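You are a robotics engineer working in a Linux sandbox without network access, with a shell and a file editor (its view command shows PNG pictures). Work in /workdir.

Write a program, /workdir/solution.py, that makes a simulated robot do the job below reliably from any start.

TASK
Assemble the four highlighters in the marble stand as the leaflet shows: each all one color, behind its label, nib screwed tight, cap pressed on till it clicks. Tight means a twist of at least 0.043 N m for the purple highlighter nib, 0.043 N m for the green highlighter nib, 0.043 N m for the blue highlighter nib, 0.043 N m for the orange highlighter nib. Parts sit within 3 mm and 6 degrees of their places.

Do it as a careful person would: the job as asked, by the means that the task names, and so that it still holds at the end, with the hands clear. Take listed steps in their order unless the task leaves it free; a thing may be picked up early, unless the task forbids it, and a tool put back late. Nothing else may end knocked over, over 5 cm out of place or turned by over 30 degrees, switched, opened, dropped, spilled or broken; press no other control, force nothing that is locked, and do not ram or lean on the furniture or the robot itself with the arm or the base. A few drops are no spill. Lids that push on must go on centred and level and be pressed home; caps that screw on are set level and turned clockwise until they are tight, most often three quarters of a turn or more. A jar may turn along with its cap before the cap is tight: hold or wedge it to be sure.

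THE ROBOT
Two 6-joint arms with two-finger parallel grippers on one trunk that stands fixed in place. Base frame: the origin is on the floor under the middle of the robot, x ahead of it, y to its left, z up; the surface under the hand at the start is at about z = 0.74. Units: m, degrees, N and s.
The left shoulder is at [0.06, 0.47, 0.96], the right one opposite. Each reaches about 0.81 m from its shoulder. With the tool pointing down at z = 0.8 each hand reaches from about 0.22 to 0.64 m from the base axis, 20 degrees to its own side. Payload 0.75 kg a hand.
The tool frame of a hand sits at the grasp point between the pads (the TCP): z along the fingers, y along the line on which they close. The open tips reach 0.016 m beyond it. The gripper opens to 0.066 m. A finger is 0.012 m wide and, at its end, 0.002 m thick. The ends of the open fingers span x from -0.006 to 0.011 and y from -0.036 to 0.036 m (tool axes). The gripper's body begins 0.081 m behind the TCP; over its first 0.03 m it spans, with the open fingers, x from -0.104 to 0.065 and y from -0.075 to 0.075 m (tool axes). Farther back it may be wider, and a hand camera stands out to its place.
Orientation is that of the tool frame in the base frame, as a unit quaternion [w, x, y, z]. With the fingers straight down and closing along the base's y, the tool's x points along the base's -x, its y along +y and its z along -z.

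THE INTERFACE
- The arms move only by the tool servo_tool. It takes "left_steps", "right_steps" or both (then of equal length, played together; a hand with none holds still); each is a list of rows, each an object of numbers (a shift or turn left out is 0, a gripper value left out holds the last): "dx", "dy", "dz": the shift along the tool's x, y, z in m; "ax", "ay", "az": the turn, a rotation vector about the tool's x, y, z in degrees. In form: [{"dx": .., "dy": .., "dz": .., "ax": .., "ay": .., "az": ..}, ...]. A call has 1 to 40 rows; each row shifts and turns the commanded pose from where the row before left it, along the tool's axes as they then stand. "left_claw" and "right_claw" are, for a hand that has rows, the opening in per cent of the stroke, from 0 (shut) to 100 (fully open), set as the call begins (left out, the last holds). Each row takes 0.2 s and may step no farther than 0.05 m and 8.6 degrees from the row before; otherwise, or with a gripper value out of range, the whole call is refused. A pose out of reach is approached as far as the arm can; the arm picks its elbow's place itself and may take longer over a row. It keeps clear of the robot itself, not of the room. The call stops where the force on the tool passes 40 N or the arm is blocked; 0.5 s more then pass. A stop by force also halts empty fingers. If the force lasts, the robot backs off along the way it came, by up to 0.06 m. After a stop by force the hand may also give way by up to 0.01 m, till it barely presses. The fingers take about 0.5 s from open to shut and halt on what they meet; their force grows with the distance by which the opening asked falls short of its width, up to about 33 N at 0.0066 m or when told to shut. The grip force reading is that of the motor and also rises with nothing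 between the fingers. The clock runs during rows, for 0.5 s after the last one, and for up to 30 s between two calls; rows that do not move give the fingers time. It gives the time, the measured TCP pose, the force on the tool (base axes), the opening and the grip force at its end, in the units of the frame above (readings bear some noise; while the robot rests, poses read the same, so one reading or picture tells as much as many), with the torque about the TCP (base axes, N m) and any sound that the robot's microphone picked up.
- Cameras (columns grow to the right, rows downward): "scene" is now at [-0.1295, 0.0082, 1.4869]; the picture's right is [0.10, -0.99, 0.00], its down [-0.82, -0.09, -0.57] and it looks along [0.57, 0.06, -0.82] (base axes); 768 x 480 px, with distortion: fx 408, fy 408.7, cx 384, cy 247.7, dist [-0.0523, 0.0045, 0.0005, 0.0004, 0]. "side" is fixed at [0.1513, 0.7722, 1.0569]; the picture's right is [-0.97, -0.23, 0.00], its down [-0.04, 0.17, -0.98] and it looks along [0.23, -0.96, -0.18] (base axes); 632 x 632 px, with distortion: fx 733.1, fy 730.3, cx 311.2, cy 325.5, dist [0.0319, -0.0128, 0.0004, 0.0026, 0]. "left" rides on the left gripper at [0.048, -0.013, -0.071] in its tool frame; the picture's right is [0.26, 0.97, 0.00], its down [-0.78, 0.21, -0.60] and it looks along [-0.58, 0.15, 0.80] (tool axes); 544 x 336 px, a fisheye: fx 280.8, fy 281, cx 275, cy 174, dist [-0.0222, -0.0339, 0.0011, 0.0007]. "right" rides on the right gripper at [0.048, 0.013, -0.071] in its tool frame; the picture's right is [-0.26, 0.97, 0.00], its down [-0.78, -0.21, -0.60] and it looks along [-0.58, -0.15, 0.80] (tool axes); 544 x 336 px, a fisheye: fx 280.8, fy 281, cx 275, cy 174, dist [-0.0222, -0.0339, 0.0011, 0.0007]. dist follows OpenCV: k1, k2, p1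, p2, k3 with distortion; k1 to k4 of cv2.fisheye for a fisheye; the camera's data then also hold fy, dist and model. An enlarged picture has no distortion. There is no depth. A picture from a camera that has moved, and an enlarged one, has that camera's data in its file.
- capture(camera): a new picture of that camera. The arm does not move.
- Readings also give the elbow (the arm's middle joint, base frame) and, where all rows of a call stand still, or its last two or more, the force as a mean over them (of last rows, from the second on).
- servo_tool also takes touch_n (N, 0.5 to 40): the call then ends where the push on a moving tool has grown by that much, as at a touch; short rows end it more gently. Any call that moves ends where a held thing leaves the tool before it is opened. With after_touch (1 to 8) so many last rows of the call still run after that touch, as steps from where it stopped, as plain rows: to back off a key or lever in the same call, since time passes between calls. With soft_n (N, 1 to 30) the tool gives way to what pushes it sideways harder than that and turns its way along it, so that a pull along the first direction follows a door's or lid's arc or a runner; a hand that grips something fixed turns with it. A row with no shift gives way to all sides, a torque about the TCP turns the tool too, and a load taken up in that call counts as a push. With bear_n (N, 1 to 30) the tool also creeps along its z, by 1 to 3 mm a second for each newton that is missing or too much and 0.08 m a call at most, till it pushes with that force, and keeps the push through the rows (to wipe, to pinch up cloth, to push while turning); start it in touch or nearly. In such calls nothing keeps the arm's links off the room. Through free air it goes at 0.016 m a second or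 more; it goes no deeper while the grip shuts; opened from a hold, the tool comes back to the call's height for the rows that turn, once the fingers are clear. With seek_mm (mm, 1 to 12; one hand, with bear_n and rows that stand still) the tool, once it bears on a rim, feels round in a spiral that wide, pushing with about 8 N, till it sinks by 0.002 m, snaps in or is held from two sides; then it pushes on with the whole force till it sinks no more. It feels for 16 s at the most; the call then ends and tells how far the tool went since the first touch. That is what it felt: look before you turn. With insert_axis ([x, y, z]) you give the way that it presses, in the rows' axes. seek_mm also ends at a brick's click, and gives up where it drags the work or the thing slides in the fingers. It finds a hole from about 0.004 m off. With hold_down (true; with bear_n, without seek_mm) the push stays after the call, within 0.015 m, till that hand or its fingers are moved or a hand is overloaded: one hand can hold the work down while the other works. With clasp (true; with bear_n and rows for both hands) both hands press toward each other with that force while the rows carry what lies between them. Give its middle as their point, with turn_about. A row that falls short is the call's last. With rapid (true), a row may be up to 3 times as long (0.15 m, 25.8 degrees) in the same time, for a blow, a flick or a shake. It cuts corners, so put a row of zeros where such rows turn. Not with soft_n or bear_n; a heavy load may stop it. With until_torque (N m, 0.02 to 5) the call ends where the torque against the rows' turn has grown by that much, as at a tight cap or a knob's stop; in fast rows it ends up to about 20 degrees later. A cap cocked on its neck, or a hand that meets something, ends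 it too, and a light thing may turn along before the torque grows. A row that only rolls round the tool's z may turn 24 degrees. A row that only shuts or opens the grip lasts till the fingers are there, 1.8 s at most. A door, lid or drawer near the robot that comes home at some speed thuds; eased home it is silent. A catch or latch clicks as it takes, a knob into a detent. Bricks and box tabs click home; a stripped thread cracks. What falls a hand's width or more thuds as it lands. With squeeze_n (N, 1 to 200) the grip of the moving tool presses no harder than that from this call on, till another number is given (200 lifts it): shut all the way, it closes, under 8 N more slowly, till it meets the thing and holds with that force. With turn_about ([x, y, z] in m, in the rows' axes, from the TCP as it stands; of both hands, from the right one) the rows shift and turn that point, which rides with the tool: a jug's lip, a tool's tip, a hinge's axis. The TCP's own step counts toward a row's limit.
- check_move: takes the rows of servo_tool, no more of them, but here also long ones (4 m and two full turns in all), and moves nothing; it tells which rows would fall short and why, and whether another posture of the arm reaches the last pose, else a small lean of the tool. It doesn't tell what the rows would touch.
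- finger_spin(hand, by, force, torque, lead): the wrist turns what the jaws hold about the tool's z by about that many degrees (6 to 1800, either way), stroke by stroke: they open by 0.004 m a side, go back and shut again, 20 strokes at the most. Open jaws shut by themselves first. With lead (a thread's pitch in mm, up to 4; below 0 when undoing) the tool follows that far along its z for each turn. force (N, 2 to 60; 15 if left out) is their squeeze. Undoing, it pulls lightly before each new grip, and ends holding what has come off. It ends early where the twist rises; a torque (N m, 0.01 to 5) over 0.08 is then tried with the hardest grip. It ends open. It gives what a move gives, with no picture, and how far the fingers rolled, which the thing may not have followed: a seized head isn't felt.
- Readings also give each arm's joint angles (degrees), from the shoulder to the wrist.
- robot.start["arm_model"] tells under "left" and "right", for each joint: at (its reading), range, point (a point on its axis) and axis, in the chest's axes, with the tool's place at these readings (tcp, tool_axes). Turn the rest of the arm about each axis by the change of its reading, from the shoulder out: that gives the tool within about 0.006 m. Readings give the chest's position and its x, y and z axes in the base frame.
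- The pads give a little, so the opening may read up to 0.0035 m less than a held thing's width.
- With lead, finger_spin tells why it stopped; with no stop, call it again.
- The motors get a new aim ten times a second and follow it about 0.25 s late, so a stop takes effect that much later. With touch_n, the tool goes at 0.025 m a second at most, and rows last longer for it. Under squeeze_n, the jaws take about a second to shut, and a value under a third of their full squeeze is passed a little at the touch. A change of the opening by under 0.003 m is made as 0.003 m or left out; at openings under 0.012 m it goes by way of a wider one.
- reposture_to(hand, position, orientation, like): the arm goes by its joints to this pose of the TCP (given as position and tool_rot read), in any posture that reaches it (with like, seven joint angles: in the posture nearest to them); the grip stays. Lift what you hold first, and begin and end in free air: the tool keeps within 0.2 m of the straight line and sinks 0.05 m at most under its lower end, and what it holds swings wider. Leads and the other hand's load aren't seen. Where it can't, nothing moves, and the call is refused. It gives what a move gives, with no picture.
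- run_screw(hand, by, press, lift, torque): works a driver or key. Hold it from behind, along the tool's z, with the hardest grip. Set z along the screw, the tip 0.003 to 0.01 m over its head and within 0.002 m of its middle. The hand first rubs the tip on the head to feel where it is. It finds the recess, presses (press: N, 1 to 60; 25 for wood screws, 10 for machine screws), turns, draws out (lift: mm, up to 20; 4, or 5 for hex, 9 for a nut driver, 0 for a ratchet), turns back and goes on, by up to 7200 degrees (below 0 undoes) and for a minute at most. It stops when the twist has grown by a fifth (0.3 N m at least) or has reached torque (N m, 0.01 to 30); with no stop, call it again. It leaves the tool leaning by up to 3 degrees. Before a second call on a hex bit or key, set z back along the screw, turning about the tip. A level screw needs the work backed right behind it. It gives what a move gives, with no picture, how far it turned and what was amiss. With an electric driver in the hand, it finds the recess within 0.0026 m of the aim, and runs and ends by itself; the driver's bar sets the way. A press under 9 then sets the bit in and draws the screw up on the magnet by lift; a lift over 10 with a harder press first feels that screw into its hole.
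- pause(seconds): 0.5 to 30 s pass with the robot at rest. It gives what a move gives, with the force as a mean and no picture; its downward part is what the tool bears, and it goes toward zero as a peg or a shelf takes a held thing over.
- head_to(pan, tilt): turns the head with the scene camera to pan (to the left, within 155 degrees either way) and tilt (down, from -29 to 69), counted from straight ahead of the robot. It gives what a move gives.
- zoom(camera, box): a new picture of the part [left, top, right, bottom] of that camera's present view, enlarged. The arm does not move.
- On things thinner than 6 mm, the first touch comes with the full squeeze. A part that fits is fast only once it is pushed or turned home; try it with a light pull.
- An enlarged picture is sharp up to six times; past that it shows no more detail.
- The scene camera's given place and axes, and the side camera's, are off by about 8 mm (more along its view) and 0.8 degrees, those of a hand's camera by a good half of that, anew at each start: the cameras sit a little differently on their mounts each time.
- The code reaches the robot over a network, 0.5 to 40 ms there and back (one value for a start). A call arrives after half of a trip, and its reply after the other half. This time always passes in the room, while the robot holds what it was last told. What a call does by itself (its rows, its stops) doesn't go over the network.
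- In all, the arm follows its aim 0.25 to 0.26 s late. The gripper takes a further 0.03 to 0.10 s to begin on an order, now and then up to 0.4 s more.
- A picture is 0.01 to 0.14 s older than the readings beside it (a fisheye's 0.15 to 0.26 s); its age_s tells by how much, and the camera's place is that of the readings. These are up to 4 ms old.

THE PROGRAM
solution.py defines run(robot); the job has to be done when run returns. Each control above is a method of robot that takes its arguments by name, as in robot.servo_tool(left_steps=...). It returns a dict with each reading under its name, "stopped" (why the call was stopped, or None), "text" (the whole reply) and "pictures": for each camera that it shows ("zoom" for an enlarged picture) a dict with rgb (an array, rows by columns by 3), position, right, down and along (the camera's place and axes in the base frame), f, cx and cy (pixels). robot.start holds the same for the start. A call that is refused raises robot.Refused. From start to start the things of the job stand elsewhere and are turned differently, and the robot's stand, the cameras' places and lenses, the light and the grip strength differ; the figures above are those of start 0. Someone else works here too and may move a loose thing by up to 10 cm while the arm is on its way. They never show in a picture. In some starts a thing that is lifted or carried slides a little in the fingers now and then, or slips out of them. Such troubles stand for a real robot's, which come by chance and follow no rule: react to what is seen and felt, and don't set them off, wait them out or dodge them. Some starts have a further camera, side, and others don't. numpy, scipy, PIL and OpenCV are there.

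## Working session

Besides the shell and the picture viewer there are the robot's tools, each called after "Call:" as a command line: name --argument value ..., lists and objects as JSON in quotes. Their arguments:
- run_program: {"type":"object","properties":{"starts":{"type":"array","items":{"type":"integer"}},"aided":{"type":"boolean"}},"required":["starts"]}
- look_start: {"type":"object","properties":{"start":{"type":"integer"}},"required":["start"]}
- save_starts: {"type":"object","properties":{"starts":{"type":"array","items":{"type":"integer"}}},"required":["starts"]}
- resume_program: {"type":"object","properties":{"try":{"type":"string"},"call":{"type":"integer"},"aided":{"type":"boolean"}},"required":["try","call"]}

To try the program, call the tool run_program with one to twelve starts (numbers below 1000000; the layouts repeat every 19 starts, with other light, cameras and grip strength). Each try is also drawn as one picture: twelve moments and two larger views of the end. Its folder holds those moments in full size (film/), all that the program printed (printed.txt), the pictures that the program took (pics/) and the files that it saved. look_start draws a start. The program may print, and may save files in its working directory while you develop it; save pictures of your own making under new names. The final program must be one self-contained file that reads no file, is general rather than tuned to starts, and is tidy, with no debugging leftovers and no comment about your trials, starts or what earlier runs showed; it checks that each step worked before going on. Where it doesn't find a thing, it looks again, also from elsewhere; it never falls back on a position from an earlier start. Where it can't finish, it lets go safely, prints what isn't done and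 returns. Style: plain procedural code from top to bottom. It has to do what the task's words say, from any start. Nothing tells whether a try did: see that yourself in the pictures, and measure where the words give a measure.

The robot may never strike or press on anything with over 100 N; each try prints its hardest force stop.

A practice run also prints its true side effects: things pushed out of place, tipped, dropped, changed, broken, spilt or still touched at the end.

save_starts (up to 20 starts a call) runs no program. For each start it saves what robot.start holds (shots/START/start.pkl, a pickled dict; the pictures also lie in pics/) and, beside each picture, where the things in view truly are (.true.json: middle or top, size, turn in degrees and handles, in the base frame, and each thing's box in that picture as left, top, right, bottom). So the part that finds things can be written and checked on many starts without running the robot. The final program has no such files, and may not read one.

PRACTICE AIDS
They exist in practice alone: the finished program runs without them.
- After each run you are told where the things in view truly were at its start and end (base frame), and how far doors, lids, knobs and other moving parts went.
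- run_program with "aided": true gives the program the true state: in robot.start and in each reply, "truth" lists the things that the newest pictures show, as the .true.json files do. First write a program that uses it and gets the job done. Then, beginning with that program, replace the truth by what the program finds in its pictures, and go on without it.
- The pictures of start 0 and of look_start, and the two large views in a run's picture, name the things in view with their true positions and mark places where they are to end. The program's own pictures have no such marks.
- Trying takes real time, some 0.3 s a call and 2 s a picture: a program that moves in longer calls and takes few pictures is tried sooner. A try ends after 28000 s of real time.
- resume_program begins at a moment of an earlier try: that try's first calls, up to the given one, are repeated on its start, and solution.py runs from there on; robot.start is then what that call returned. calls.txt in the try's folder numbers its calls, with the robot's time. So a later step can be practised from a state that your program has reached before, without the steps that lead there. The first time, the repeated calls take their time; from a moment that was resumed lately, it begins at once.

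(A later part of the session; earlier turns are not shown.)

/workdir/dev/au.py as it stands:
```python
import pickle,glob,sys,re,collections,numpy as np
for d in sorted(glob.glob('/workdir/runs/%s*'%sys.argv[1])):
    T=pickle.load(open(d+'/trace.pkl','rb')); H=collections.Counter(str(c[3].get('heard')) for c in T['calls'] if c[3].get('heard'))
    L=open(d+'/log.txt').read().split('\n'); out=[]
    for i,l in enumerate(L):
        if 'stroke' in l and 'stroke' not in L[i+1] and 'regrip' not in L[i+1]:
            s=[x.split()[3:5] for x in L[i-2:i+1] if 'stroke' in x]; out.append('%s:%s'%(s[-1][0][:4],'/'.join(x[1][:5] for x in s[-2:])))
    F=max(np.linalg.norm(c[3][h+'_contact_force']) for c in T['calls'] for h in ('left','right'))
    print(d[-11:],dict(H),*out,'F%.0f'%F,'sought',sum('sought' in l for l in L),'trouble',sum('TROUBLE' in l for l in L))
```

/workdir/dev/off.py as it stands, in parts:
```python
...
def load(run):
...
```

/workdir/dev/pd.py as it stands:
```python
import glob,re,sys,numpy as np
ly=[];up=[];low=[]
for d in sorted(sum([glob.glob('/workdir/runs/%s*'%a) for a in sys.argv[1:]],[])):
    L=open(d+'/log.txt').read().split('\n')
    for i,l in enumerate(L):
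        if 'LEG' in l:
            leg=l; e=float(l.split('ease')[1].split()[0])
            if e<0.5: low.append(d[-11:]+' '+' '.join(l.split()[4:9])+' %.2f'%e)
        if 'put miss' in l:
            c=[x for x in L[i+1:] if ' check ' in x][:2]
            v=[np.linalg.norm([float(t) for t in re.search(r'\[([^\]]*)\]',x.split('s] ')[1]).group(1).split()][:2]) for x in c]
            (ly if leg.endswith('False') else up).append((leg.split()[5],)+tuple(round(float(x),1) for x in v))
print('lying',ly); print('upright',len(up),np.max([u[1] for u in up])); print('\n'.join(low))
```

Call:
run_program --starts '[118,120,121,110,114,117,108,112,111]'

```text
start 118: the program ran to its end; ended at 1644 s after 1123 calls; force stops 0; side effects: none; picture: runs/039_start118/film.png
truly, at the start (base frame, m): marble desk stand middle [0.573, 0.071, 0.758], turned -82.0 degrees; purple highlighter barrel middle [0.325, 0.104, 0.783], turned 75.0 degrees; purple ink cartridge middle [0.478, 0.061, 0.782], turned -89.0 degrees; green highlighter barrel middle [0.399, 0.166, 0.783], turned 131.0 degrees; green ink cartridge middle [0.48, -0.023, 0.782], turned -89.0 degrees; blue highlighter barrel middle [0.547, 0.271, 0.783], turned 85.0 degrees; blue ink cartridge middle [0.477, 0.103, 0.782], turned -89.0 degrees; orange highlighter barrel middle [0.448, 0.342, 0.783], turned -2.0 degrees; orange ink cartridge middle [0.479, 0.019, 0.782], turned -89.0 degrees; purple highlighter nib middle [0.478, -0.084, 0.761], turned -125.0 degrees; purple barrel cap middle [0.611, -0.231, 0.751], turned -30.0 degrees; green highlighter nib middle [0.608, -0.096, 0.749], turned -161.0 degrees; green barrel cap middle [0.42, -0.231, 0.764], turned -72.0 degrees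; blue highlighter nib middle [0.409, -0.08, 0.761], turned -113.0 degrees; blue barrel cap middle [0.46, -0.181, 0.764], turned -90.0 degrees; orange highlighter nib middle [0.529, -0.096, 0.749], turned 90.0 degrees
truly, at the end (base frame, m): marble desk stand middle [0.573, 0.071, 0.758], turned -82.0 degrees; purple highlighter barrel middle [0.576, 0.151, 0.791], turned 98.0 degrees; purple ink cartridge middle [0.576, 0.15, 0.811], turned -132.0 degrees; green highlighter barrel middle [0.584, 0.099, 0.791], turned -172.0 degrees; green ink cartridge middle [0.584, 0.099, 0.811], turned -86.0 degrees; blue highlighter barrel middle [0.591, 0.048, 0.791], turned -82.0 degrees; blue ink cartridge middle [0.59, 0.047, 0.811], turned -37.0 degrees; orange highlighter barrel middle [0.598, -0.004, 0.791], turned -172.0 degrees; orange ink cartridge middle [0.599, -0.004, 0.811], turned -141.0 degrees; purple highlighter nib middle [0.576, 0.151, 0.847], turned -92.0 degrees; purple barrel cap middle [0.576, 0.151, 0.85], turned 120.0 degrees; green highlighter nib middle [0.584, 0.099, 0.847], turned -177.0 degrees; green barrel cap middle [0.584, 0.099, 0.85], turned 105.0 degrees; blue highlighter nib middle [0.591, 0.048, 0.847], turned -38.0 degrees; blue barrel cap middle [0.591, 0.048, 0.85], turned 173.0 degrees; orange highlighter nib middle [0.598, -0.004, 0.847], turned -111.0 degrees
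Trouble: the orange barrel did not go in
All four highlighters are assembled.

start 120: the program ran to its end; ended at 1304 s after 879 calls; force stops 0; side effects: none; picture: runs/039_start120/film.png
truly, at the start (base frame, m): marble desk stand middle [0.549, 0.154, 0.758], turned 105.0 degrees; purple highlighter barrel middle [0.375, 0.272, 0.783], turned 101.0 degrees; purple ink cartridge middle [0.401, 0.163, 0.782], turned -91.0 degrees; green highlighter barrel middle [0.373, 0.337, 0.783], turned 97.0 degrees; green ink cartridge middle [0.399, 0.079, 0.782], turned -91.0 degrees; blue highlighter barrel middle [0.597, 0.346, 0.783], turned 166.0 degrees; blue ink cartridge middle [0.402, 0.205, 0.782], turned -91.0 degrees; orange highlighter barrel middle [0.338, 0.203, 0.783], turned -109.0 degrees; orange ink cartridge middle [0.4, 0.121, 0.782], turned -91.0 degrees; purple highlighter nib middle [0.416, -0.038, 0.761], turned -124.0 degrees; purple barrel cap middle [0.617, -0.132, 0.764], turned -118.0 degrees; green highlighter nib middle [0.595, -0.039, 0.761], turned -113.0 degrees; green barrel cap middle [0.52, -0.014, 0.764], turned -115.0 degrees; blue highlighter nib middle [0.595, 0.008, 0.761], turned -72.0 degrees; blue barrel cap middle [0.435, -0.173, 0.764], turned -104.0 degrees; orange highlighter nib middle [0.364, -0.001, 0.749], turned -63.0 degrees
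truly, at the end (base frame, m): marble desk stand middle [0.549, 0.154, 0.758], turned 105.0 degrees; purple highlighter barrel middle [0.556, 0.075, 0.791], turned 105.0 degrees; purple ink cartridge middle [0.556, 0.074, 0.811], turned 150.0 degrees; green highlighter barrel middle [0.543, 0.125, 0.791], turned 105.0 degrees; green ink cartridge middle [0.542, 0.125, 0.811], turned -102.0 degrees; blue highlighter barrel middle [0.529, 0.176, 0.791], turned 105.0 degrees; blue ink cartridge middle [0.529, 0.175, 0.811], turned -169.0 degrees; orange highlighter barrel middle [0.515, 0.226, 0.791], turned -75.0 degrees; orange ink cartridge middle [0.516, 0.226, 0.811], turned -22.0 degrees; purple highlighter nib middle [0.556, 0.075, 0.847], turned -116.0 degrees; purple barrel cap middle [0.556, 0.075, 0.85], turned -150.0 degrees; green highlighter nib middle [0.543, 0.125, 0.847], turned -147.0 degrees; green barrel cap middle [0.543, 0.125, 0.85], turned -39.0 degrees; blue highlighter nib middle [0.529, 0.176, 0.847], turned -171.0 degrees; blue barrel cap middle [0.529, 0.176, 0.85], turned -89.0 degrees; orange highlighter nib middle [0.515, 0.226, 0.847], turned 94.0 degrees
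All four highlighters are assembled.

start 121: the program ran to its end; ended at 1240 s after 796 calls; force stops 0; side effects: none; picture: runs/039_start121/film.png
truly, at the start (base frame, m): marble desk stand middle [0.493, 0.135, 0.758], turned 78.0 degrees; purple highlighter barrel middle [0.459, 0.365, 0.783], turned -84.0 degrees; purple ink cartridge middle [0.37, 0.119, 0.782], turned -83.0 degrees; green highlighter barrel middle [0.39, 0.287, 0.783], turned -65.0 degrees; green ink cartridge middle [0.381, 0.035, 0.782], turned -83.0 degrees; blue highlighter barrel middle [0.392, 0.221, 0.783], turned -166.0 degrees; blue ink cartridge middle [0.365, 0.16, 0.782], turned -83.0 degrees; orange highlighter barrel middle [0.295, 0.224, 0.783], turned 69.0 degrees; orange ink cartridge middle [0.375, 0.077, 0.782], turned -83.0 degrees; purple highlighter nib middle [0.448, -0.024, 0.761], turned -61.0 degrees; purple barrel cap middle [0.581, -0.173, 0.764], turned -88.0 degrees; green highlighter nib middle [0.408, -0.07, 0.749], turned -80.0 degrees; green barrel cap middle [0.339, -0.135, 0.751], turned -4.0 degrees; blue highlighter nib middle [0.517, -0.021, 0.749], turned -177.0 degrees; blue barrel cap middle [0.509, -0.179, 0.751], turned 10.0 degrees; orange highlighter nib middle [0.416, -0.119, 0.761], turned -81.0 degrees
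truly, at the end (base frame, m): marble desk stand middle [0.493, 0.135, 0.758], turned 78.0 degrees; purple highlighter barrel middle [0.463, 0.061, 0.791], turned 168.0 degrees; purple ink cartridge middle [0.463, 0.062, 0.811], turned -105.0 degrees; green highlighter barrel middle [0.474, 0.112, 0.791], turned -12.0 degrees; green ink cartridge middle [0.474, 0.112, 0.811], turned -98.0 degrees; blue highlighter barrel middle [0.484, 0.163, 0.791], turned 78.0 degrees; blue ink cartridge middle [0.484, 0.163, 0.811], turned -169.0 degrees; orange highlighter barrel middle [0.495, 0.214, 0.791], turned 168.0 degrees; orange ink cartridge middle [0.495, 0.214, 0.811], turned -55.0 degrees; purple highlighter nib middle [0.463, 0.061, 0.847], turned -64.0 degrees; purple barrel cap middle [0.463, 0.061, 0.85], turned -25.0 degrees; green highlighter nib middle [0.474, 0.112, 0.847], turned -49.0 degrees; green barrel cap middle [0.474, 0.112, 0.85], turned -70.0 degrees; blue highlighter nib middle [0.484, 0.163, 0.847], turned -90.0 degrees; blue barrel cap middle [0.484, 0.163, 0.85], turned -171.0 degrees; orange highlighter nib middle [0.495, 0.214, 0.847], turned -92.0 degrees
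All four highlighters are assembled.

start 110: the program ran to its end; ended at 1278 s after 837 calls; force stops 0; side effects: none; picture: runs/039_start110/film.png
truly, at the start (base frame, m): marble desk stand middle [0.482, 0.088, 0.758], turned -101.0 degrees; purple highlighter barrel middle [0.282, 0.021, 0.783], turned 132.0 degrees; purple ink cartridge middle [0.339, 0.1, 0.782], turned -91.0 degrees; green highlighter barrel middle [0.367, -0.053, 0.783], turned 91.0 degrees; green ink cartridge middle [0.336, 0.016, 0.782], turned -91.0 degrees; blue highlighter barrel middle [0.393, 0.221, 0.783], turned -4.0 degrees; blue ink cartridge middle [0.34, 0.142, 0.782], turned -91.0 degrees; orange highlighter barrel middle [0.302, 0.321, 0.783], turned 112.0 degrees; orange ink cartridge middle [0.338, 0.058, 0.782], turned -91.0 degrees; purple highlighter nib middle [0.428, -0.081, 0.761], turned -104.0 degrees; purple barrel cap middle [0.528, -0.194, 0.764], turned -60.0 degrees; green highlighter nib middle [0.529, -0.108, 0.749], turned -57.0 degrees; green barrel cap middle [0.367, -0.229, 0.764], turned -90.0 degrees; blue highlighter nib middle [0.473, -0.137, 0.761], turned -72.0 degrees; blue barrel cap middle [0.392, -0.172, 0.764], turned -95.0 degrees; orange highlighter nib middle [0.335, -0.151, 0.761], turned -67.0 degrees
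truly, at the end (base frame, m): marble desk stand middle [0.481, 0.088, 0.758], turned -101.0 degrees; purple highlighter barrel middle [0.51, 0.162, 0.791], turned 169.0 degrees; purple ink cartridge middle [0.51, 0.162, 0.811], turned -124.0 degrees; green highlighter barrel middle [0.5, 0.111, 0.791], turned 79.0 degrees; green ink cartridge middle [0.5, 0.111, 0.811], turned -89.0 degrees; blue highlighter barrel middle [0.491, 0.06, 0.791], turned -11.0 degrees; blue ink cartridge middle [0.49, 0.061, 0.811], turned -96.0 degrees; orange highlighter barrel middle [0.481, 0.009, 0.791], turned 79.0 degrees; orange ink cartridge middle [0.48, 0.009, 0.811], turned -83.0 degrees; purple highlighter nib middle [0.51, 0.162, 0.847], turned -132.0 degrees; purple barrel cap middle [0.51, 0.162, 0.85], turned -44.0 degrees; green highlighter nib middle [0.5, 0.111, 0.847], turned 42.0 degrees; green barrel cap middle [0.5, 0.111, 0.85], turned -93.0 degrees; blue highlighter nib middle [0.491, 0.06, 0.847], turned -93.0 degrees; blue barrel cap middle [0.491, 0.06, 0.85], turned 14.0 degrees; orange highlighter nib middle [0.481, 0.009, 0.847], turned 33.0 degrees
All four highlighters are assembled.

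start 114: the program ran to its end; ended at 1210 s after 846 calls; force stops 0; side effects: none; picture: runs/039_start114/film.png
truly, at the start (base frame, m): marble desk stand middle [0.507, -0.034, 0.758], turned -101.0 degrees; purple highlighter barrel middle [0.335, -0.151, 0.783], turned 5.0 degrees; purple ink cartridge middle [0.384, 0.018, 0.782], turned -90.0 degrees; green highlighter barrel middle [0.505, 0.211, 0.783], turned -115.0 degrees; green ink cartridge middle [0.384, -0.066, 0.782], turned -90.0 degrees; blue highlighter barrel middle [0.524, 0.108, 0.783], turned 180.0 degrees; blue ink cartridge middle [0.385, 0.06, 0.782], turned -90.0 degrees; orange highlighter barrel middle [0.346, 0.162, 0.783], turned -140.0 degrees; orange ink cartridge middle [0.384, -0.024, 0.782], turned -90.0 degrees; purple highlighter nib middle [0.457, -0.186, 0.761], turned -85.0 degrees; purple barrel cap middle [0.581, -0.304, 0.764], turned -99.0 degrees; green highlighter nib middle [0.408, -0.219, 0.749], turned -67.0 degrees; green barrel cap middle [0.302, -0.271, 0.764], turned -105.0 degrees; blue highlighter nib middle [0.397, -0.135, 0.761], turned -108.0 degrees; blue barrel cap middle [0.404, -0.304, 0.764], turned -53.0 degrees; orange highlighter nib middle [0.461, -0.256, 0.761], turned -91.0 degrees
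truly, at the end (base frame, m): marble desk stand middle [0.507, -0.034, 0.758], turned -101.0 degrees; purple highlighter barrel middle [0.536, 0.04, 0.791], turned 79.0 degrees; purple ink cartridge middle [0.536, 0.04, 0.811], turned -94.0 degrees; green highlighter barrel middle [0.526, -0.011, 0.791], turned 169.0 degrees; green ink cartridge middle [0.526, -0.011, 0.811], turned -87.0 degrees; blue highlighter barrel middle [0.516, -0.062, 0.791], turned 169.0 degrees; blue ink cartridge middle [0.516, -0.062, 0.811], turned -113.0 degrees; orange highlighter barrel middle [0.506, -0.113, 0.791], turned -101.0 degrees; orange ink cartridge middle [0.506, -0.113, 0.811], turned -92.0 degrees; purple highlighter nib middle [0.536, 0.04, 0.847], turned -135.0 degrees; purple barrel cap middle [0.536, 0.04, 0.85], turned -126.0 degrees; green highlighter nib middle [0.526, -0.011, 0.847], turned 171.0 degrees; green barrel cap middle [0.526, -0.011, 0.85], turned -169.0 degrees; blue highlighter nib middle [0.516, -0.062, 0.847], turned -7.0 degrees; blue barrel cap middle [0.516, -0.062, 0.85], turned -103.0 degrees; orange highlighter nib middle [0.506, -0.113, 0.847], turned -58.0 degrees
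All four highlighters are assembled.

start 117: the program ran to its end; ended at 1240 s after 853 calls; force stops 0; side effects: none; picture: runs/039_start117/film.png
truly, at the start (base frame, m): marble desk stand middle [0.497, 0.039, 0.758], turned -69.0 degrees; purple highlighter barrel middle [0.3, -0.009, 0.783], turned -20.0 degrees; purple ink cartridge middle [0.378, 0.085, 0.782], turned -95.0 degrees; green highlighter barrel middle [0.295, 0.047, 0.783], turned -68.0 degrees; green ink cartridge middle [0.371, 0.002, 0.782], turned -95.0 degrees; blue highlighter barrel middle [0.401, 0.221, 0.783], turned 168.0 degrees; blue ink cartridge middle [0.381, 0.127, 0.782], turned -95.0 degrees; orange highlighter barrel middle [0.525, 0.286, 0.783], turned -100.0 degrees; orange ink cartridge middle [0.374, 0.044, 0.782], turned -95.0 degrees; purple highlighter nib middle [0.34, -0.06, 0.749], turned 76.0 degrees; purple barrel cap middle [0.624, -0.186, 0.764], turned -88.0 degrees; green highlighter nib middle [0.552, -0.115, 0.761], turned -72.0 degrees; green barrel cap middle [0.371, -0.203, 0.764], turned -65.0 degrees; blue highlighter nib middle [0.425, -0.108, 0.761], turned -124.0 degrees; blue barrel cap middle [0.535, -0.223, 0.764], turned -113.0 degrees; orange highlighter nib middle [0.322, -0.114, 0.761], turned -91.0 degrees
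truly, at the end (base frame, m): marble desk stand middle [0.497, 0.039, 0.758], turned -70.0 degrees; purple highlighter barrel middle [0.483, 0.117, 0.791], turned 20.0 degrees; purple ink cartridge middle [0.483, 0.118, 0.811], turned -92.0 degrees; green highlighter barrel middle [0.501, 0.068, 0.791], turned -71.0 degrees; green ink cartridge middle [0.501, 0.069, 0.811], turned -98.0 degrees; blue highlighter barrel middle [0.519, 0.019, 0.791], turned -160.0 degrees; blue ink cartridge middle [0.52, 0.02, 0.811], turned -42.0 degrees; orange highlighter barrel middle [0.537, -0.029, 0.791], turned 110.0 degrees; orange ink cartridge middle [0.537, -0.029, 0.811], turned -31.0 degrees; purple highlighter nib middle [0.483, 0.117, 0.847], turned 78.0 degrees; purple barrel cap middle [0.483, 0.117, 0.85], turned -135.0 degrees; green highlighter nib middle [0.501, 0.068, 0.847], turned -74.0 degrees; green barrel cap middle [0.501, 0.068, 0.85], turned 164.0 degrees; blue highlighter nib middle [0.519, 0.019, 0.847], turned -43.0 degrees; blue barrel cap middle [0.519, 0.019, 0.85], turned 170.0 degrees; orange highlighter nib middle [0.538, -0.029, 0.847], turned 154.0 degrees
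All four highlighters are assembled.

start 108: the program ran to its end; ended at 1128 s after 759 calls; force stops 0; side effects: none; picture: runs/039_start108/film.png
truly, at the start (base frame, m): marble desk stand middle [0.454, -0.027, 0.758], turned -95.0 degrees; purple highlighter barrel middle [0.431, 0.129, 0.783], turned 93.0 degrees; purple ink cartridge middle [0.326, -0.081, 0.782], turned -86.0 degrees; green highlighter barrel middle [0.358, 0.161, 0.783], turned -135.0 degrees; green ink cartridge middle [0.331, -0.165, 0.782], turned -86.0 degrees; blue highlighter barrel middle [0.301, 0.076, 0.783], turned -67.0 degrees; blue ink cartridge middle [0.323, -0.039, 0.782], turned -86.0 degrees; orange highlighter barrel middle [0.292, -0.224, 0.783], turned -167.0 degrees; orange ink cartridge middle [0.328, -0.123, 0.782], turned -86.0 degrees; purple highlighter nib middle [0.419, -0.205, 0.761], turned -90.0 degrees; purple barrel cap middle [0.518, -0.28, 0.764], turned -103.0 degrees; green highlighter nib middle [0.546, -0.134, 0.761], turned -63.0 degrees; green barrel cap middle [0.352, -0.267, 0.764], turned -64.0 degrees; blue highlighter nib middle [0.53, -0.237, 0.749], turned 10.0 degrees; blue barrel cap middle [0.43, -0.299, 0.764], turned -85.0 degrees; orange highlighter nib middle [0.359, -0.219, 0.761], turned -67.0 degrees
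truly, at the end (base frame, m): marble desk stand middle [0.454, -0.027, 0.758], turned -95.0 degrees; purple highlighter barrel middle [0.474, 0.049, 0.791], turned 85.0 degrees; purple ink cartridge middle [0.474, 0.05, 0.811], turned -64.0 degrees; green highlighter barrel middle [0.47, -0.002, 0.791], turned -95.0 degrees; green ink cartridge middle [0.469, -0.002, 0.811], turned -133.0 degrees; blue highlighter barrel middle [0.465, -0.054, 0.791], turned -96.0 degrees; blue ink cartridge middle [0.465, -0.054, 0.811], turned -103.0 degrees; orange highlighter barrel middle [0.461, -0.106, 0.791], turned 175.0 degrees; orange ink cartridge middle [0.461, -0.106, 0.811], turned -132.0 degrees; purple highlighter nib middle [0.474, 0.049, 0.847], turned 169.0 degrees; purple barrel cap middle [0.474, 0.049, 0.85], turned -79.0 degrees; green highlighter nib middle [0.47, -0.002, 0.847], turned -82.0 degrees; green barrel cap middle [0.47, -0.002, 0.85], turned -123.0 degrees; blue highlighter nib middle [0.465, -0.054, 0.847], turned 164.0 degrees; blue barrel cap middle [0.465, -0.054, 0.85], turned 5.0 degrees; orange highlighter nib middle [0.461, -0.106, 0.847], turned 39.0 degrees
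All four highlighters are assembled.

start 112: the program ran to its end; ended at 1441 s after 1063 calls; force stops 0; side effects: none; picture: runs/039_start112/film.png
truly, at the start (base frame, m): marble desk stand middle [0.529, -0.023, 0.758], turned -110.0 degrees; purple highlighter barrel middle [0.443, 0.217, 0.783], turned -91.0 degrees; purple ink cartridge middle [0.368, -0.004, 0.782], turned -96.0 degrees; green highlighter barrel middle [0.503, 0.27, 0.783], turned -157.0 degrees; green ink cartridge middle [0.36, -0.087, 0.782], turned -96.0 degrees; blue highlighter barrel middle [0.528, 0.181, 0.783], turned 65.0 degrees; blue ink cartridge middle [0.372, 0.038, 0.782], turned -96.0 degrees; orange highlighter barrel middle [0.342, 0.19, 0.783], turned -91.0 degrees; orange ink cartridge middle [0.364, -0.045, 0.782], turned -96.0 degrees; purple highlighter nib middle [0.456, -0.187, 0.749], turned -176.0 degrees; purple barrel cap middle [0.571, -0.269, 0.764], turned -123.0 degrees; green highlighter nib middle [0.592, -0.219, 0.749], turned 159.0 degrees; green barrel cap middle [0.518, -0.291, 0.764], turned -112.0 degrees; blue highlighter nib middle [0.537, -0.173, 0.761], turned -74.0 degrees; blue barrel cap middle [0.359, -0.157, 0.764], turned -72.0 degrees; orange highlighter nib middle [0.423, -0.077, 0.761], turned -98.0 degrees
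truly, at the end (base frame, m): marble desk stand middle [0.529, -0.023, 0.758], turned -110.0 degrees; purple highlighter barrel middle [0.569, 0.045, 0.791], turned -20.0 degrees; purple ink cartridge middle [0.569, 0.045, 0.811], turned -31.0 degrees; green highlighter barrel middle [0.551, -0.004, 0.791], turned -110.0 degrees; green ink cartridge middle [0.551, -0.003, 0.811], turned -103.0 degrees; blue highlighter barrel middle [0.533, -0.052, 0.791], turned 160.0 degrees; blue ink cartridge middle [0.533, -0.052, 0.811], turned -137.0 degrees; orange highlighter barrel middle [0.516, -0.101, 0.791], turned -110.0 degrees; orange ink cartridge middle [0.515, -0.102, 0.811], turned -90.0 degrees; purple highlighter nib middle [0.569, 0.045, 0.847], turned 129.0 degrees; purple barrel cap middle [0.569, 0.045, 0.85], turned 174.0 degrees; green highlighter nib middle [0.551, -0.004, 0.847], turned 158.0 degrees; green barrel cap middle [0.551, -0.004, 0.85], turned 9.0 degrees; blue highlighter nib middle [0.533, -0.052, 0.847], turned -103.0 degrees; blue barrel cap middle [0.533, -0.052, 0.85], turned 29.0 degrees; orange highlighter nib middle [0.515, -0.101, 0.847], turned -59.0 degrees
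Trouble: the green nib does not show in its place
All four highlighters are assembled.

start 111: the program ran to its end; ended at 1421 s after 991 calls; force stops 0; side effects: none; picture: runs/039_start111/film.png
truly, at the start (base frame, m): marble desk stand middle [0.561, 0.113, 0.758], turned -95.0 degrees; purple highlighter barrel middle [0.546, 0.317, 0.783], turned 57.0 degrees; purple ink cartridge middle [0.412, 0.108, 0.782], turned -109.0 degrees; green highlighter barrel middle [0.472, 0.209, 0.783], turned -89.0 degrees; green ink cartridge middle [0.385, 0.029, 0.782], turned -109.0 degrees; blue highlighter barrel middle [0.425, 0.238, 0.783], turned 163.0 degrees; blue ink cartridge middle [0.426, 0.148, 0.782], turned -109.0 degrees; orange highlighter barrel middle [0.348, 0.348, 0.783], turned -132.0 degrees; orange ink cartridge middle [0.399, 0.068, 0.782], turned -109.0 degrees; purple highlighter nib middle [0.475, -0.061, 0.749], turned -146.0 degrees; purple barrel cap middle [0.58, -0.133, 0.764], turned -86.0 degrees; green highlighter nib middle [0.564, -0.084, 0.761], turned -78.0 degrees; green barrel cap middle [0.358, -0.122, 0.764], turned -109.0 degrees; blue highlighter nib middle [0.522, -0.112, 0.761], turned -104.0 degrees; blue barrel cap middle [0.589, -0.175, 0.764], turned -67.0 degrees; orange highlighter nib middle [0.472, -0.127, 0.749], turned 118.0 degrees
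truly, at the end (base frame, m): marble desk stand middle [0.561, 0.113, 0.758], turned -95.0 degrees; purple highlighter barrel middle [0.582, 0.19, 0.791], turned -95.0 degrees; purple ink cartridge middle [0.581, 0.19, 0.811], turned -50.0 degrees; green highlighter barrel middle [0.577, 0.138, 0.791], turned -95.0 degrees; green ink cartridge middle [0.577, 0.138, 0.811], turned -6.0 degrees; blue highlighter barrel middle [0.573, 0.086, 0.791], turned -95.0 degrees; blue ink cartridge middle [0.573, 0.086, 0.811], turned -149.0 degrees; orange highlighter barrel middle [0.568, 0.034, 0.791], turned 175.0 degrees; orange ink cartridge middle [0.568, 0.035, 0.811], turned -140.0 degrees; purple highlighter nib middle [0.582, 0.19, 0.847], turned 91.0 degrees; purple barrel cap middle [0.582, 0.19, 0.85], turned 29.0 degrees; green highlighter nib middle [0.577, 0.138, 0.847], turned 62.0 degrees; green barrel cap middle [0.577, 0.138, 0.85], turned -132.0 degrees; blue highlighter nib middle [0.573, 0.086, 0.847], turned -42.0 degrees; blue barrel cap middle [0.573, 0.086, 0.85], turned -50.0 degrees; orange highlighter nib middle [0.568, 0.034, 0.847], turned -81.0 degrees
All four highlighters are assembled.
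```

```bash
cd /workdir && python3 dev/au.py 039 && grep -n -B28 -A12 TROUBLE runs/039_start118/log.txt | cut -c1-200; grep -h "cartridge shows" runs/039*/log.txt | awk '{print $NF}' | sort -n | head -12 | tr '\n' ' '
```

```text
39_start108 {'snap': 4} 1195:0.084/0.164 1155:0.209/0.195 1152:0.228/0.125 1205:0.218/0.14 F23 sought 3 trouble 0
39_start110 {'snap': 4} 1135:0.194/0.224 1135:0.186/0.224 1155:0.219/0.239 1155:0.203/0.231 F20 sought 2 trouble 0
39_start111 {'snap': 4} 1152:0.106/0.195 1180:0.154/0.284 1217:0.061/0.121 1210:0.109/0.111 F22 sought 2 trouble 0
39_start112 {'snap': 4} 1152:0.109/0.182 1155:0.198/0.152 1152:0.103/0.101 1135:0.05/0.167 F23 sought 2 trouble 1
39_start114 {'snap': 4} 1130:0.205/0.239 1155:0.052/0.096 1135:0.092/0.1 1155:0.149/0.062 F20 sought 3 trouble 0
39_start117 {'snap': 4} 1155:0.15/0.223 1155:0.181/0.228 1155:0.135/0.209 1155:0.144/0.166 F20 sought 5 trouble 0
39_start118 {'snap': 4} 1135:0.145/0.249 1155:0.162/0.216 1132:0.104/0.154 1130:0.177/0.194 F23 sought 2 trouble 1
39_start120 {'snap': 4} 1110:0.088/0.161 1135:0.251/0.175 1180:0.134/0.228 1180:0.165/0.244 F19 sought 1 trouble 0
39_start121 {'snap': 4} 1130:0.104/0.126 1155:0.193/0.119 1155:0.111/0.228 1155:0.255/0.192 F20 sought 0 trouble 0
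26-[78 135s] LEG the blue barrel left tilt 52.5 take 0.0 put 0.0 level 1.0 final True ease 0.92 [0.594 0.044 0.745] True
27-[80 140s] check barrel blue 0.95 [-0.  -0.5 -0. ] 0.3
28-[83 143s]   take miss [-0.3  0.1  0.4]
29-[87 152s] held barrel 0.92 [ 0.6 -0.1  8.9] was [1.  0.  8.3] [-0.1 -0.1  0.1] width 0.0209
30-[93 156s]   aim [ 0.8 -0.8  2.2]
31-[94 157s]   feel [0.2 1.5 1.2] [-15.8, 7.5, 3.7]
32-[95 158s]   feel [0.5 2.7 1.8] [-6.5, 2.6, 5.0]
33-[96 158s]   feel [0.7 2.1 2.1] [2.3, -1.8, 6.2]
34-[97 159s]   feel [1.3 0.5 5. ] [2.0, -4.8, 4.0]
35-[98 160s]   feel [ 1.1  0.8 11.1] [-8.5, 1.3, 2.9]
36-[102 163s]   in [-1.1 -0.8  0. ] [ 0.2 -0.2  1.1] [-14.2, 6.3, 4.5]
37-[105 166s] home the blue barrel 0.97 -0.2 [-1.2 -0.4]
38-[105 166s] CHECKPOINT blue_barrel 105
39-[105 166s] LEG the orange barrel left tilt -22.5 take 180.0 put 180.0 level 1.0 final False ease 1.11 [0.345 0.003 0.74 ] True
40-[107 171s] check barrel orange 0.96 [-0.4  0.6 -0.7] 0.3
41-[110 173s]   take miss [-0.7  0.3 -0.3]
42-[114 181s] held barrel 0.9 [ 0.4 -0.1 10.6] was [ 2.  -0.   9.4] [-0.1  0.4 -0. ] width 0.0211
43-[117 183s]   put miss [-0.3 -0.1 -0.2]
44-[120 187s] check barrel orange 1.0 [ 0.4  0.5 -0.1] 0.4
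45-[120 187s] LEG the orange barrel right tilt 52.5 take 0.0 put 90.0 level 1.0 final True ease 0.47 [ 0.602 -0.007  0.745] True
46-[123 199s] check barrel orange 0.99 [-1.  -0.3 -1.1] 0.5
47-[126 202s]   take miss [ 0.  -0.6 -0.8]
48-[130 208s] held barrel 0.84 [ 2.7 -0.4 10.1] was [ 2.2 -0.   8.9] [ 0.1 -0.3 -0. ] width 0.0211
49-[136 212s]   aim [-0.9 -0.4  0.4]
50-[137 213s]   feel [-0.9 -0.3  0.4] [-6.9, -8.5, 3.7]
51-[138 214s]   feel [-0.8 -0.5  0.3] [-0.2, -2.0, 5.0]
52-[139 215s]   feel [-0.9 -0.6  0.5] [4.6, 6.2, 7.5]
53-[141 232s]   sought [3.2 1.5 2.2]
54:[141 232s] TROUBLE the orange barrel did not go in 
55-[145 238s] held barrel 0.85 [ 1.4 -0.7 10.3] was [ 2.7 -0.4 10.1] [-0.3 -7.6  0.1] width 0.021
56-[151 248s] stand scene 160 0.0
57-[163 265s]   candidate the orange barrel 1.75 [0.345 0.003 0.782] True
58-[163 265s]   candidate the orange barrel 1.51 [0.345 0.002 0.783] True
59-[163 265s]   candidate the orange barrel 1.52 [0.345 0.002 0.783] True
60-[163 265s] found the purple barrel 1.65 0.78 [0.3282 0.1018 0.7819] True
61-[163 265s] found the green barrel 1.56 0.76 [0.4031 0.1635 0.7813] True
62-[163 265s] found the orange barrel 1.75 0.98 [0.3454 0.0031 0.7811] True
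63-[163 265s] found the purple cartridge 1.48 0.81 [0.4816 0.0575 0.7802] True
64-[163 265s] found the green cartridge 1.4 0.71 [ 0.4828 -0.0271  0.7809] True
65-[163 265s] found the blue cartridge 1.56 0.9 [0.4805 0.0996 0.7801] True
66-[163 265s] found the orange cartridge 1.54 0.88 [0.4818 0.0154 0.7799] True
0.32 0.39 0.54 0.63 0.67 0.72 0.73 0.73 0.74 0.82 0.9 0.91 
```

```bash
cd /workdir && grep -n -B30 -A32 TROUBLE runs/039_start112/log.txt | cut -c1-200
```

```text
271-[608 884s]   stroke 1080.0 -0.052 0.017 [ 0.5 -0.7  0.6] [-10.5, 7.0, 1.9]
272-[609 886s]   stroke 1102.5 0.132 0.0175 [ 0.5 -0.2  0.7] [-15.1, 9.1, 2.1]
273-[612 890s]   regrip [-0.2 -0.9 -0.5]
274-[614 893s]   stroke 1127.5 0.103 0.0175 [-0.1  0.2  0.5] [9.8, -11.6, -1.7]
275-[615 894s]   stroke 1152.5 0.101 0.0173 [0.3 0.3 0.2] [-7.0, 4.5, 0.6]
276-[618 896s] stack the purple barrel 0.98 [-0.3 -0.7 81.8]
277-[618 896s] home the purple nib 0.99 -0.3 [-0.3  0.4]
278-[618 896s] CHECKPOINT purple_nib 618
279-[618 896s] LEG the green nib right tilt 60.0 take 0.0 put 0.0 level 1.0 final False ease 0.77 [0.361 0.133 0.749] False
280-[621 908s] check nib green 1.0 [ 0.6 -0.6  0.1] 0.4
281-[624 911s]   take miss [ 0.5 -0.1 -0.1]
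282-[628 919s] held nib 0.77 [ 3.7  0.4 10.6] was [1.1 0.  9.5] [-0.1  1.   0.1] width 0.017
283-[634 923s]   put miss [ 0.1 -0.2 -1.4]
284-[638 928s] check nib green 1.0 [-2.8 -0.1  0.2] 0.3
285-[638 928s] LEG the green nib left tilt 45.0 take 0.0 put 105.0 level 1.0 final True ease 0.86 [ 0.552 -0.006  0.827] True
286-[641 943s] check nib green 1.0 [-0.1 -1.4  0.3] 0.3
287-[644 946s]   take miss [-0.6  1.  -0.5]
288-[648 954s] held nib 0.66 [1.8 0.4 8. ] was [ 1.2 -0.   9.2] [ 0.6 -0.1 -0.6] width 0.0173
289-[648 954s] stack the green barrel 0.85 [-0.7 -1.7 82.2]
290-[653 958s]   aim [ 0.1 -0.5  4.1]
291-[654 959s]   feel [-0.2  0.6  5.5] [-10.8, 14.3, 2.2]
292-[655 960s]   feel [-0.3 -0.3  8.9] [-2.1, 3.0, 2.1]
293-[656 960s]   feel [-0.1  0.2 -5.8] [-3.6, 5.3, 2.3]
294-[657 961s]   feel [ 0.5  0.7 -4.4] [-3.7, 5.6, 1.9]
295-[658 962s]   feel [-1.5  0.2 -0.3] [-10.4, 14.7, 2.8]
296-[659 962s]   feel [-1.1  0.4 -0.1] [0.3, -0.7, 5.8]
297-[660 963s]   feel [-1.   0.4  0.1] [5.7, -7.7, 8.6]
298-[660 963s]   seated [-1.   0.4 -5.9] [5.7, -7.7, 8.6]
299-[665 970s] stack the green barrel 0.61 [ 1.4  3.1 82.2]
300-[665 970s] home the green nib 0.29 -2.2 [0.  0.1]
301:[665 970s] TROUBLE the green nib does not show in its place 
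302-[669 976s] stand scene 160 0.1
303-[681 994s]   candidate the green nib 0.86 [ 0.582 -0.     0.785] False
304-[681 994s]   candidate the green nib 0.73 [ 0.522 -0.011  0.785] False
305-[681 994s]   candidate the green nib 0.51 [ 0.615 -0.013  0.749] False
306-[681 994s]   candidate the green nib 0.45 [ 0.579 -0.013  0.785] False
307-[681 994s]   candidate the green nib 0.78 [0.523 0.    0.785] False
308-[681 994s]   candidate the green nib 0.66 [ 0.527 -0.302  0.761] True
309-[681 994s]   candidate the green nib 0.63 [ 0.508 -0.29   0.749] False
310-[681 994s]   candidate the green nib 0.72 [ 0.517 -0.303  0.749] False
311-[681 994s] found the purple cap 1.87 0.97 [ 0.5696 -0.2719  0.7638] True
312-[681 994s] found the green cap 1.85 0.99 [ 0.5169 -0.2938  0.7637] True
313-[681 994s] found the blue cap 1.86 0.93 [ 0.3586 -0.1597  0.7643] True
314-[681 994s] found the orange cap 1.9 0.98 [ 0.515  -0.2237  0.7641] True
315-[681 994s] CHECKPOINT green_nib_1 681
316-[683 1002s] stack the green barrel 0.75 [-0.5 -0.6 82.2]
317-[683 1002s] home the green nib 0.97 5.4 [-0.5  0. ]
318-[684 1002s] stack the green barrel 0.72 [-0.6 -0.6 82.1]
319-[684 1002s] home the green nib 0.98 5.5 [-0.6  0. ]
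320-[684 1002s] screwing the green nib right 30.0 172.5 142.5
321-[687 1012s] stack the green barrel 0.92 [-0.2 -1.1 82.1]
322-[690 1014s]   regrip [ 0.1 -0.4  0.5]
323-[692 1017s]   stroke 60.0 -0.036 0.0173 [0.7 1.2 0.2] [-11.9, -12.8, 0.8]
324-[696 1021s]   regrip [-0.  -0.2  2.4]
325-[698 1024s]   stroke 90.0 0.009 0.017 [0.3 1.2 1.3] [-11.1, -12.6, -1.0]
326-[702 1028s]   regrip [ 0.2 -0.1  2. ]
327-[704 1030s]   stroke 120.0 0.003 0.0173 [0.3 0.7 0.9] [-11.6, -13.2, 0.1]
328-[709 1036s]   regrip [-0. -0.  0.]
329-[711 1038s]   stroke 150.0 -0.023 0.0173 [0.4 0.6 0.1] [-10.4, -12.9, 1.0]
330-[715 1043s]   regrip [ 0.5 -0.8  2.2]
331-[717 1045s]   stroke 180.0 -0.035 0.0173 [1.1 1.  1.9] [-9.7, -11.7, -0.7]
332-[722 1050s]   regrip [0.4 1.8 4.1]
333-[724 1053s]   stroke 210.0 -0.028 0.017 [0.8 0.8 2.3] [-10.8, -12.7, -1.2]
```

```bash
cd /workdir && grep -h -B4 "cartridge shows 0.[3-6]" runs/039*/log.txt | cut -c1-160; grep -l "cartridge shows 0.3" runs/039*/log.txt; python3 dev/pd.py 039 2>&1 | tail -40 | cut -c1-220
```

```text
[220 306s]   feel [-0.2 -0.3  3.9] [-3.2, 4.2, 1.9]
[221 306s]   feel [ 0.1 -0.1  8.3] [-9.3, 9.6, -1.2]
[224 309s]   in [-0.1  0.1  0. ] [-0.4 -0.4 -0.6] [-10.6, 10.4, 0.5]
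[227 311s] stack the orange barrel 0.88 [-0.2 -0.3 81.8]
[227 311s]   cartridge shows 0.67
--
[214 314s]   feel [0.9 1.  1.8] [3.7, -1.9, 3.8]
[215 315s]   feel [ 0.9 -0.5  7.5] [-5.8, 4.6, 2.6]
[218 317s]   in [-0.9  0.5  0. ] [ 0.  -1.  -0.3] [1.8, -1.1, 3.1]
[221 320s] stack the purple barrel 0.86 [-0.2 -1.1 81.7]
[221 320s]   cartridge shows 0.63
--
[223 323s] TEXT servo_tool stopped in row 3 (right hand): it sank and bears again, or is held from two sides; the commanded pose is now the measured one []
[224 324s]   sought [ 1.3  1.5 40.3]
[224 324s]   in [-1.3 -1.5  0. ] [ 0.   0.  -0.7] [-0.3, -0.3, 1.0]
[227 326s] stack the orange barrel 0.89 [ 0.4 -0.2 81.4]
[227 326s]   cartridge shows 0.39
--
[275 421s]   feel [-1.1  0.1  6.4] [-4.5, -2.8, 1.5]
[276 422s]   feel [-0.8 -0.7  8.1] [-5.7, -4.4, 1.4]
[280 425s]   in [0.8 0.7 0. ] [-0.5 -1.8 -3.7] [-6.0, -3.3, 8.8]
[283 428s] stack the orange barrel 0.85 [-1.1  0.8 81.5]
[283 428s]   cartridge shows 0.54
--
[301 452s]   feel [-0.3  1.4  6. ] [-1.5, 1.2, 2.3]
[302 453s]   feel [ 0.9  0.9 10.5] [3.3, -3.0, 1.9]
[306 456s]   in [-0.9 -0.9  0. ] [-0.9  0.4 -1. ] [-5.0, 4.7, 3.5]
[309 460s] stack the blue barrel 0.85 [ 0.  -0.7 81.8]
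[309 460s]   cartridge shows 0.32
runs/039_start117/log.txt
runs/039_start118/log.txt
lying [('nib', 3.1, 0.8), ('nib', 13.8, 0.7), ('nib', 2.3, 0.6), ('nib', 2.5, 1.7), ('nib', 3.2, 1.0), ('nib', 2.8, 1.4), ('nib', 2.7, 0.7), ('cartridge', 0.6, 1.2), ('nib', 1.7, 0.2), ('cap', 2.4, 1.3), ('nib', 3.3, 0.4
upright 23 3.6
39_start118 orange barrel right tilt 52.5 0.47
39_start118 orange barrel right tilt 52.5 0.49
39_start120 blue nib right tilt 45.0 0.40
39_start121 blue nib right tilt 67.5 0.45
```

```bash
cd /workdir && cat dev/fromtruth.py; cat > dev/l1.py <<'E'
import glob,json,numpy as np
np.set_printoptions(precision=3,suppress=True,linewidth=200)
names=set()
for s in range(19):
    T={}
    for f in glob.glob('/workdir/shots/%d/pics/*.true.json'%s):
        for t in json.load(open(f))['things']: T[t['name']]=t
    names|=set(T)
    st=T['marble desk stand']; m=np.array(st['middle'])
    g=lambda k:np.array([t['middle'] for n,t in T.items() if k in n and 'middle' in t and not (k=='barrel' and 'cap' in n)])
    B,C,N,K=g('barrel'),g('cartridge'),g('nib'),g('cap')
    A=np.vstack([B,C,N,K]); d=np.linalg.norm(A[:,None,:2]-A[:,:2],axis=2)+9*np.eye(len(A)); d[4:8,4:8]=9
    print(s,m[:2],[v for k,v in st.items() if 'turn' in k],'rack',(C.mean(0)-m)[:2],'B',B[:,0].min(),B[:,0].max(),(B[:,1]-m[1]).min().round(3),(B[:,1]-m[1]).max().round(3),'N',N[:,0].min(),N[:,0].max(),(N[:,1]-m[1]).min().round(3),(N[:,1]-m[1]).max().round(3),'K',K[:,0].min(),K[:,0].max(),(K[:,1]-m[1]).min().round(3),(K[:,1]-m[1]).max().round(3),'sep',d.min().round(3),'ly',(N[:,2]<.755).sum(),(K[:,2]<.755).sum())
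print(names)
E
python3 dev/l1.py
```

```text
RACK_SIZE = np.array([0.172, 0.040, 0.028])
def world_from_truth(T,stand=True):
    S.parts={}
    for t in T:
        w=t['name'].split(); c=np.array(t['centre'])
        if w[-1]=='stand':
            if stand: S.stand=shift(c[0],c[1],.776)@turn('z',t['yaw'])
            continue
        if w[-1] not in KINDS: continue
        k=w[-1]; P=shift(c)@turn('z',t['yaw'])@turn('y',t['tilt'])@shift(0,0,-LENGTH[k]/2)
        S.parts[k,w[0]]=Part(kind=k,colour=w[0],pose=P,failed=0)
    room=np.full(ROOM_SHAPE,ROOMY,np.float32)
    carve(room,S.stand@shift(0,0,-.018),STAND_SIZE/2)
    cs=np.array([p.pose[:3,3] for p in S.parts.values() if p.kind=='cartridge'])
    if len(cs)==4:
        d=np.linalg.svd(cs-cs.mean(0))[2][0]; carve(room,shift(*cs.mean(0)[:2],TABLE_Z+RACK_SIZE[2]/2)@turn('z',heading(d)),RACK_SIZE/2)
    carve(room,shift(.07,0,.79),np.array([.10,.6,.045]))
    S.fixtures=room
    S.bare=np.array([[x,y,TABLE_Z] for x in np.arange(.30,.58,.01) for y in np.arange(-.2,.28,.01)])Traceback (most recent call last):
  File "/workdir/dev/l1.py", line 9, in <module>
    st=T['marble desk stand']; m=np.array(st['middle'])
                                          ~~^^^^^^^^^^
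KeyError: 'middle'
```

```bash
cd /workdir && sed -i "s/'middle'/'centre'/g; s/if 'turn' in k/if 'yaw' in k/" dev/l1.py && python3 dev/l1.py
```

```text
0 [ 0.507 -0.034] [-101.0] rack [-0.123  0.031] B 0.335 0.524 -0.117 0.245 N 0.397 0.461 -0.223 -0.101 K 0.302 0.581 -0.27 -0.237 sep 0.06 ly 1 0
1 [0.436 0.108] [-110.0] rack [-0.128 -0.068] B 0.302 0.583 0.115 0.232 N 0.328 0.468 -0.203 -0.154 K 0.3 0.473 -0.298 -0.247 sep 0.046 ly 1 0
2 [0.478 0.058] [-80.0] rack [-0.131 -0.07 ] B 0.302 0.478 0.058 0.193 N 0.405 0.533 -0.259 -0.156 K 0.345 0.561 -0.302 -0.278 sep 0.061 ly 2 0
3 [0.497 0.039] [-69.0] rack [-0.121  0.026] B 0.295 0.525 -0.048 0.247 N 0.322 0.552 -0.154 -0.099 K 0.371 0.624 -0.262 -0.225 sep 0.056 ly 1 0
4 [0.573 0.071] [-82.0] rack [-0.094 -0.031] B 0.325 0.547 0.033 0.271 N 0.409 0.608 -0.167 -0.151 K 0.42 0.611 -0.302 -0.252 sep 0.052 ly 2 1
5 [0.505 0.023] [-80.0] rack [-0.163  0.11 ] B 0.28 0.471 -0.012 0.336 N 0.305 0.549 -0.208 -0.137 K 0.36 0.489 -0.258 -0.201 sep 0.05 ly 2 1
6 [0.549 0.154] [105.0] rack [-0.149 -0.012] B 0.338 0.597 0.049 0.192 N 0.364 0.595 -0.193 -0.146 K 0.435 0.617 -0.327 -0.168 sep 0.047 ly 1 0
7 [0.493 0.135] [78.0] rack [-0.12  -0.037] B 0.295 0.459 0.086 0.23 N 0.408 0.517 -0.254 -0.156 K 0.339 0.581 -0.314 -0.27 sep 0.05 ly 2 2
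8 [0.495 0.014] [-92.0] rack [-0.1    0.108] B 0.305 0.521 -0.022 0.246 N 0.31 0.459 -0.15 -0.041 K 0.298 0.537 -0.21 -0.101 sep 0.055 ly 0 1
9 [0.487 0.07 ] [-89.0] rack [-0.125 -0.028] B 0.292 0.519 -0.076 0.231 N 0.349 0.535 -0.198 -0.177 K 0.355 0.526 -0.283 -0.244 sep 0.047 ly 3 1
10 [0.508 0.105] [-102.0] rack [-0.136  0.046] B 0.299 0.555 -0.102 0.245 N 0.381 0.548 -0.213 -0.085 K 0.319 0.563 -0.295 -0.243 sep 0.054 ly 2 2
11 [ 0.513 -0.032] [-93.0] rack [-0.168 -0.018] B 0.279 0.505 -0.03 0.216 N 0.483 0.552 -0.238 -0.154 K 0.326 0.537 -0.291 -0.136 sep 0.047 ly 0 1
12 [0.492 0.008] [-62.0] rack [-0.136  0.026] B 0.279 0.471 -0.205 0.165 N 0.397 0.506 -0.324 -0.232 K 0.313 0.43 -0.326 -0.17 sep 0.055 ly 2 2
13 [ 0.454 -0.027] [-95.0] rack [-0.127 -0.075] B 0.292 0.431 -0.197 0.188 N 0.359 0.546 -0.209 -0.106 K 0.352 0.518 -0.272 -0.24 sep 0.046 ly 1 0
14 [0.47  0.011] [-86.0] rack [-0.104  0.001] B 0.316 0.566 -0.129 0.176 N 0.288 0.567 -0.219 -0.087 K 0.324 0.484 -0.256 -0.146 sep 0.042 ly 0 1
15 [0.482 0.088] [-101.0] rack [-0.144 -0.009] B 0.282 0.393 -0.141 0.233 N 0.335 0.529 -0.239 -0.169 K 0.367 0.528 -0.317 -0.26 sep 0.054 ly 1 0
16 [0.561 0.113] [-95.0] rack [-0.156 -0.025] B 0.348 0.546 0.096 0.235 N 0.472 0.564 -0.24 -0.174 K 0.358 0.589 -0.288 -0.235 sep 0.043 ly 2 0
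17 [ 0.529 -0.023] [-110.0] rack [-0.163 -0.002] B 0.342 0.528 0.203 0.293 N 0.423 0.592 -0.196 -0.055 K 0.359 0.571 -0.268 -0.134 sep 0.054 ly 2 0
18 [ 0.535 -0.047] [68.0] rack [-0.122 -0.033] B 0.348 0.442 -0.072 0.242 N 0.473 0.568 -0.249 -0.181 K 0.351 0.586 -0.287 -0.178 sep 0.046 ly 0 1
{'purple highlighter nib', 'blue ink cartridge', 'blue barrel cap', 'orange highlighter barrel', 'orange ink cartridge', 'blue highlighter barrel', 'purple ink cartridge', 'marble desk stand', 'orange highlighter nib', 'green ink cartridge', 'purple barrel cap', 'green barrel cap', 'green highlighter nib', 'purple highlighter barrel', 'blue highlighter nib', 'green highlighter barrel'}
```

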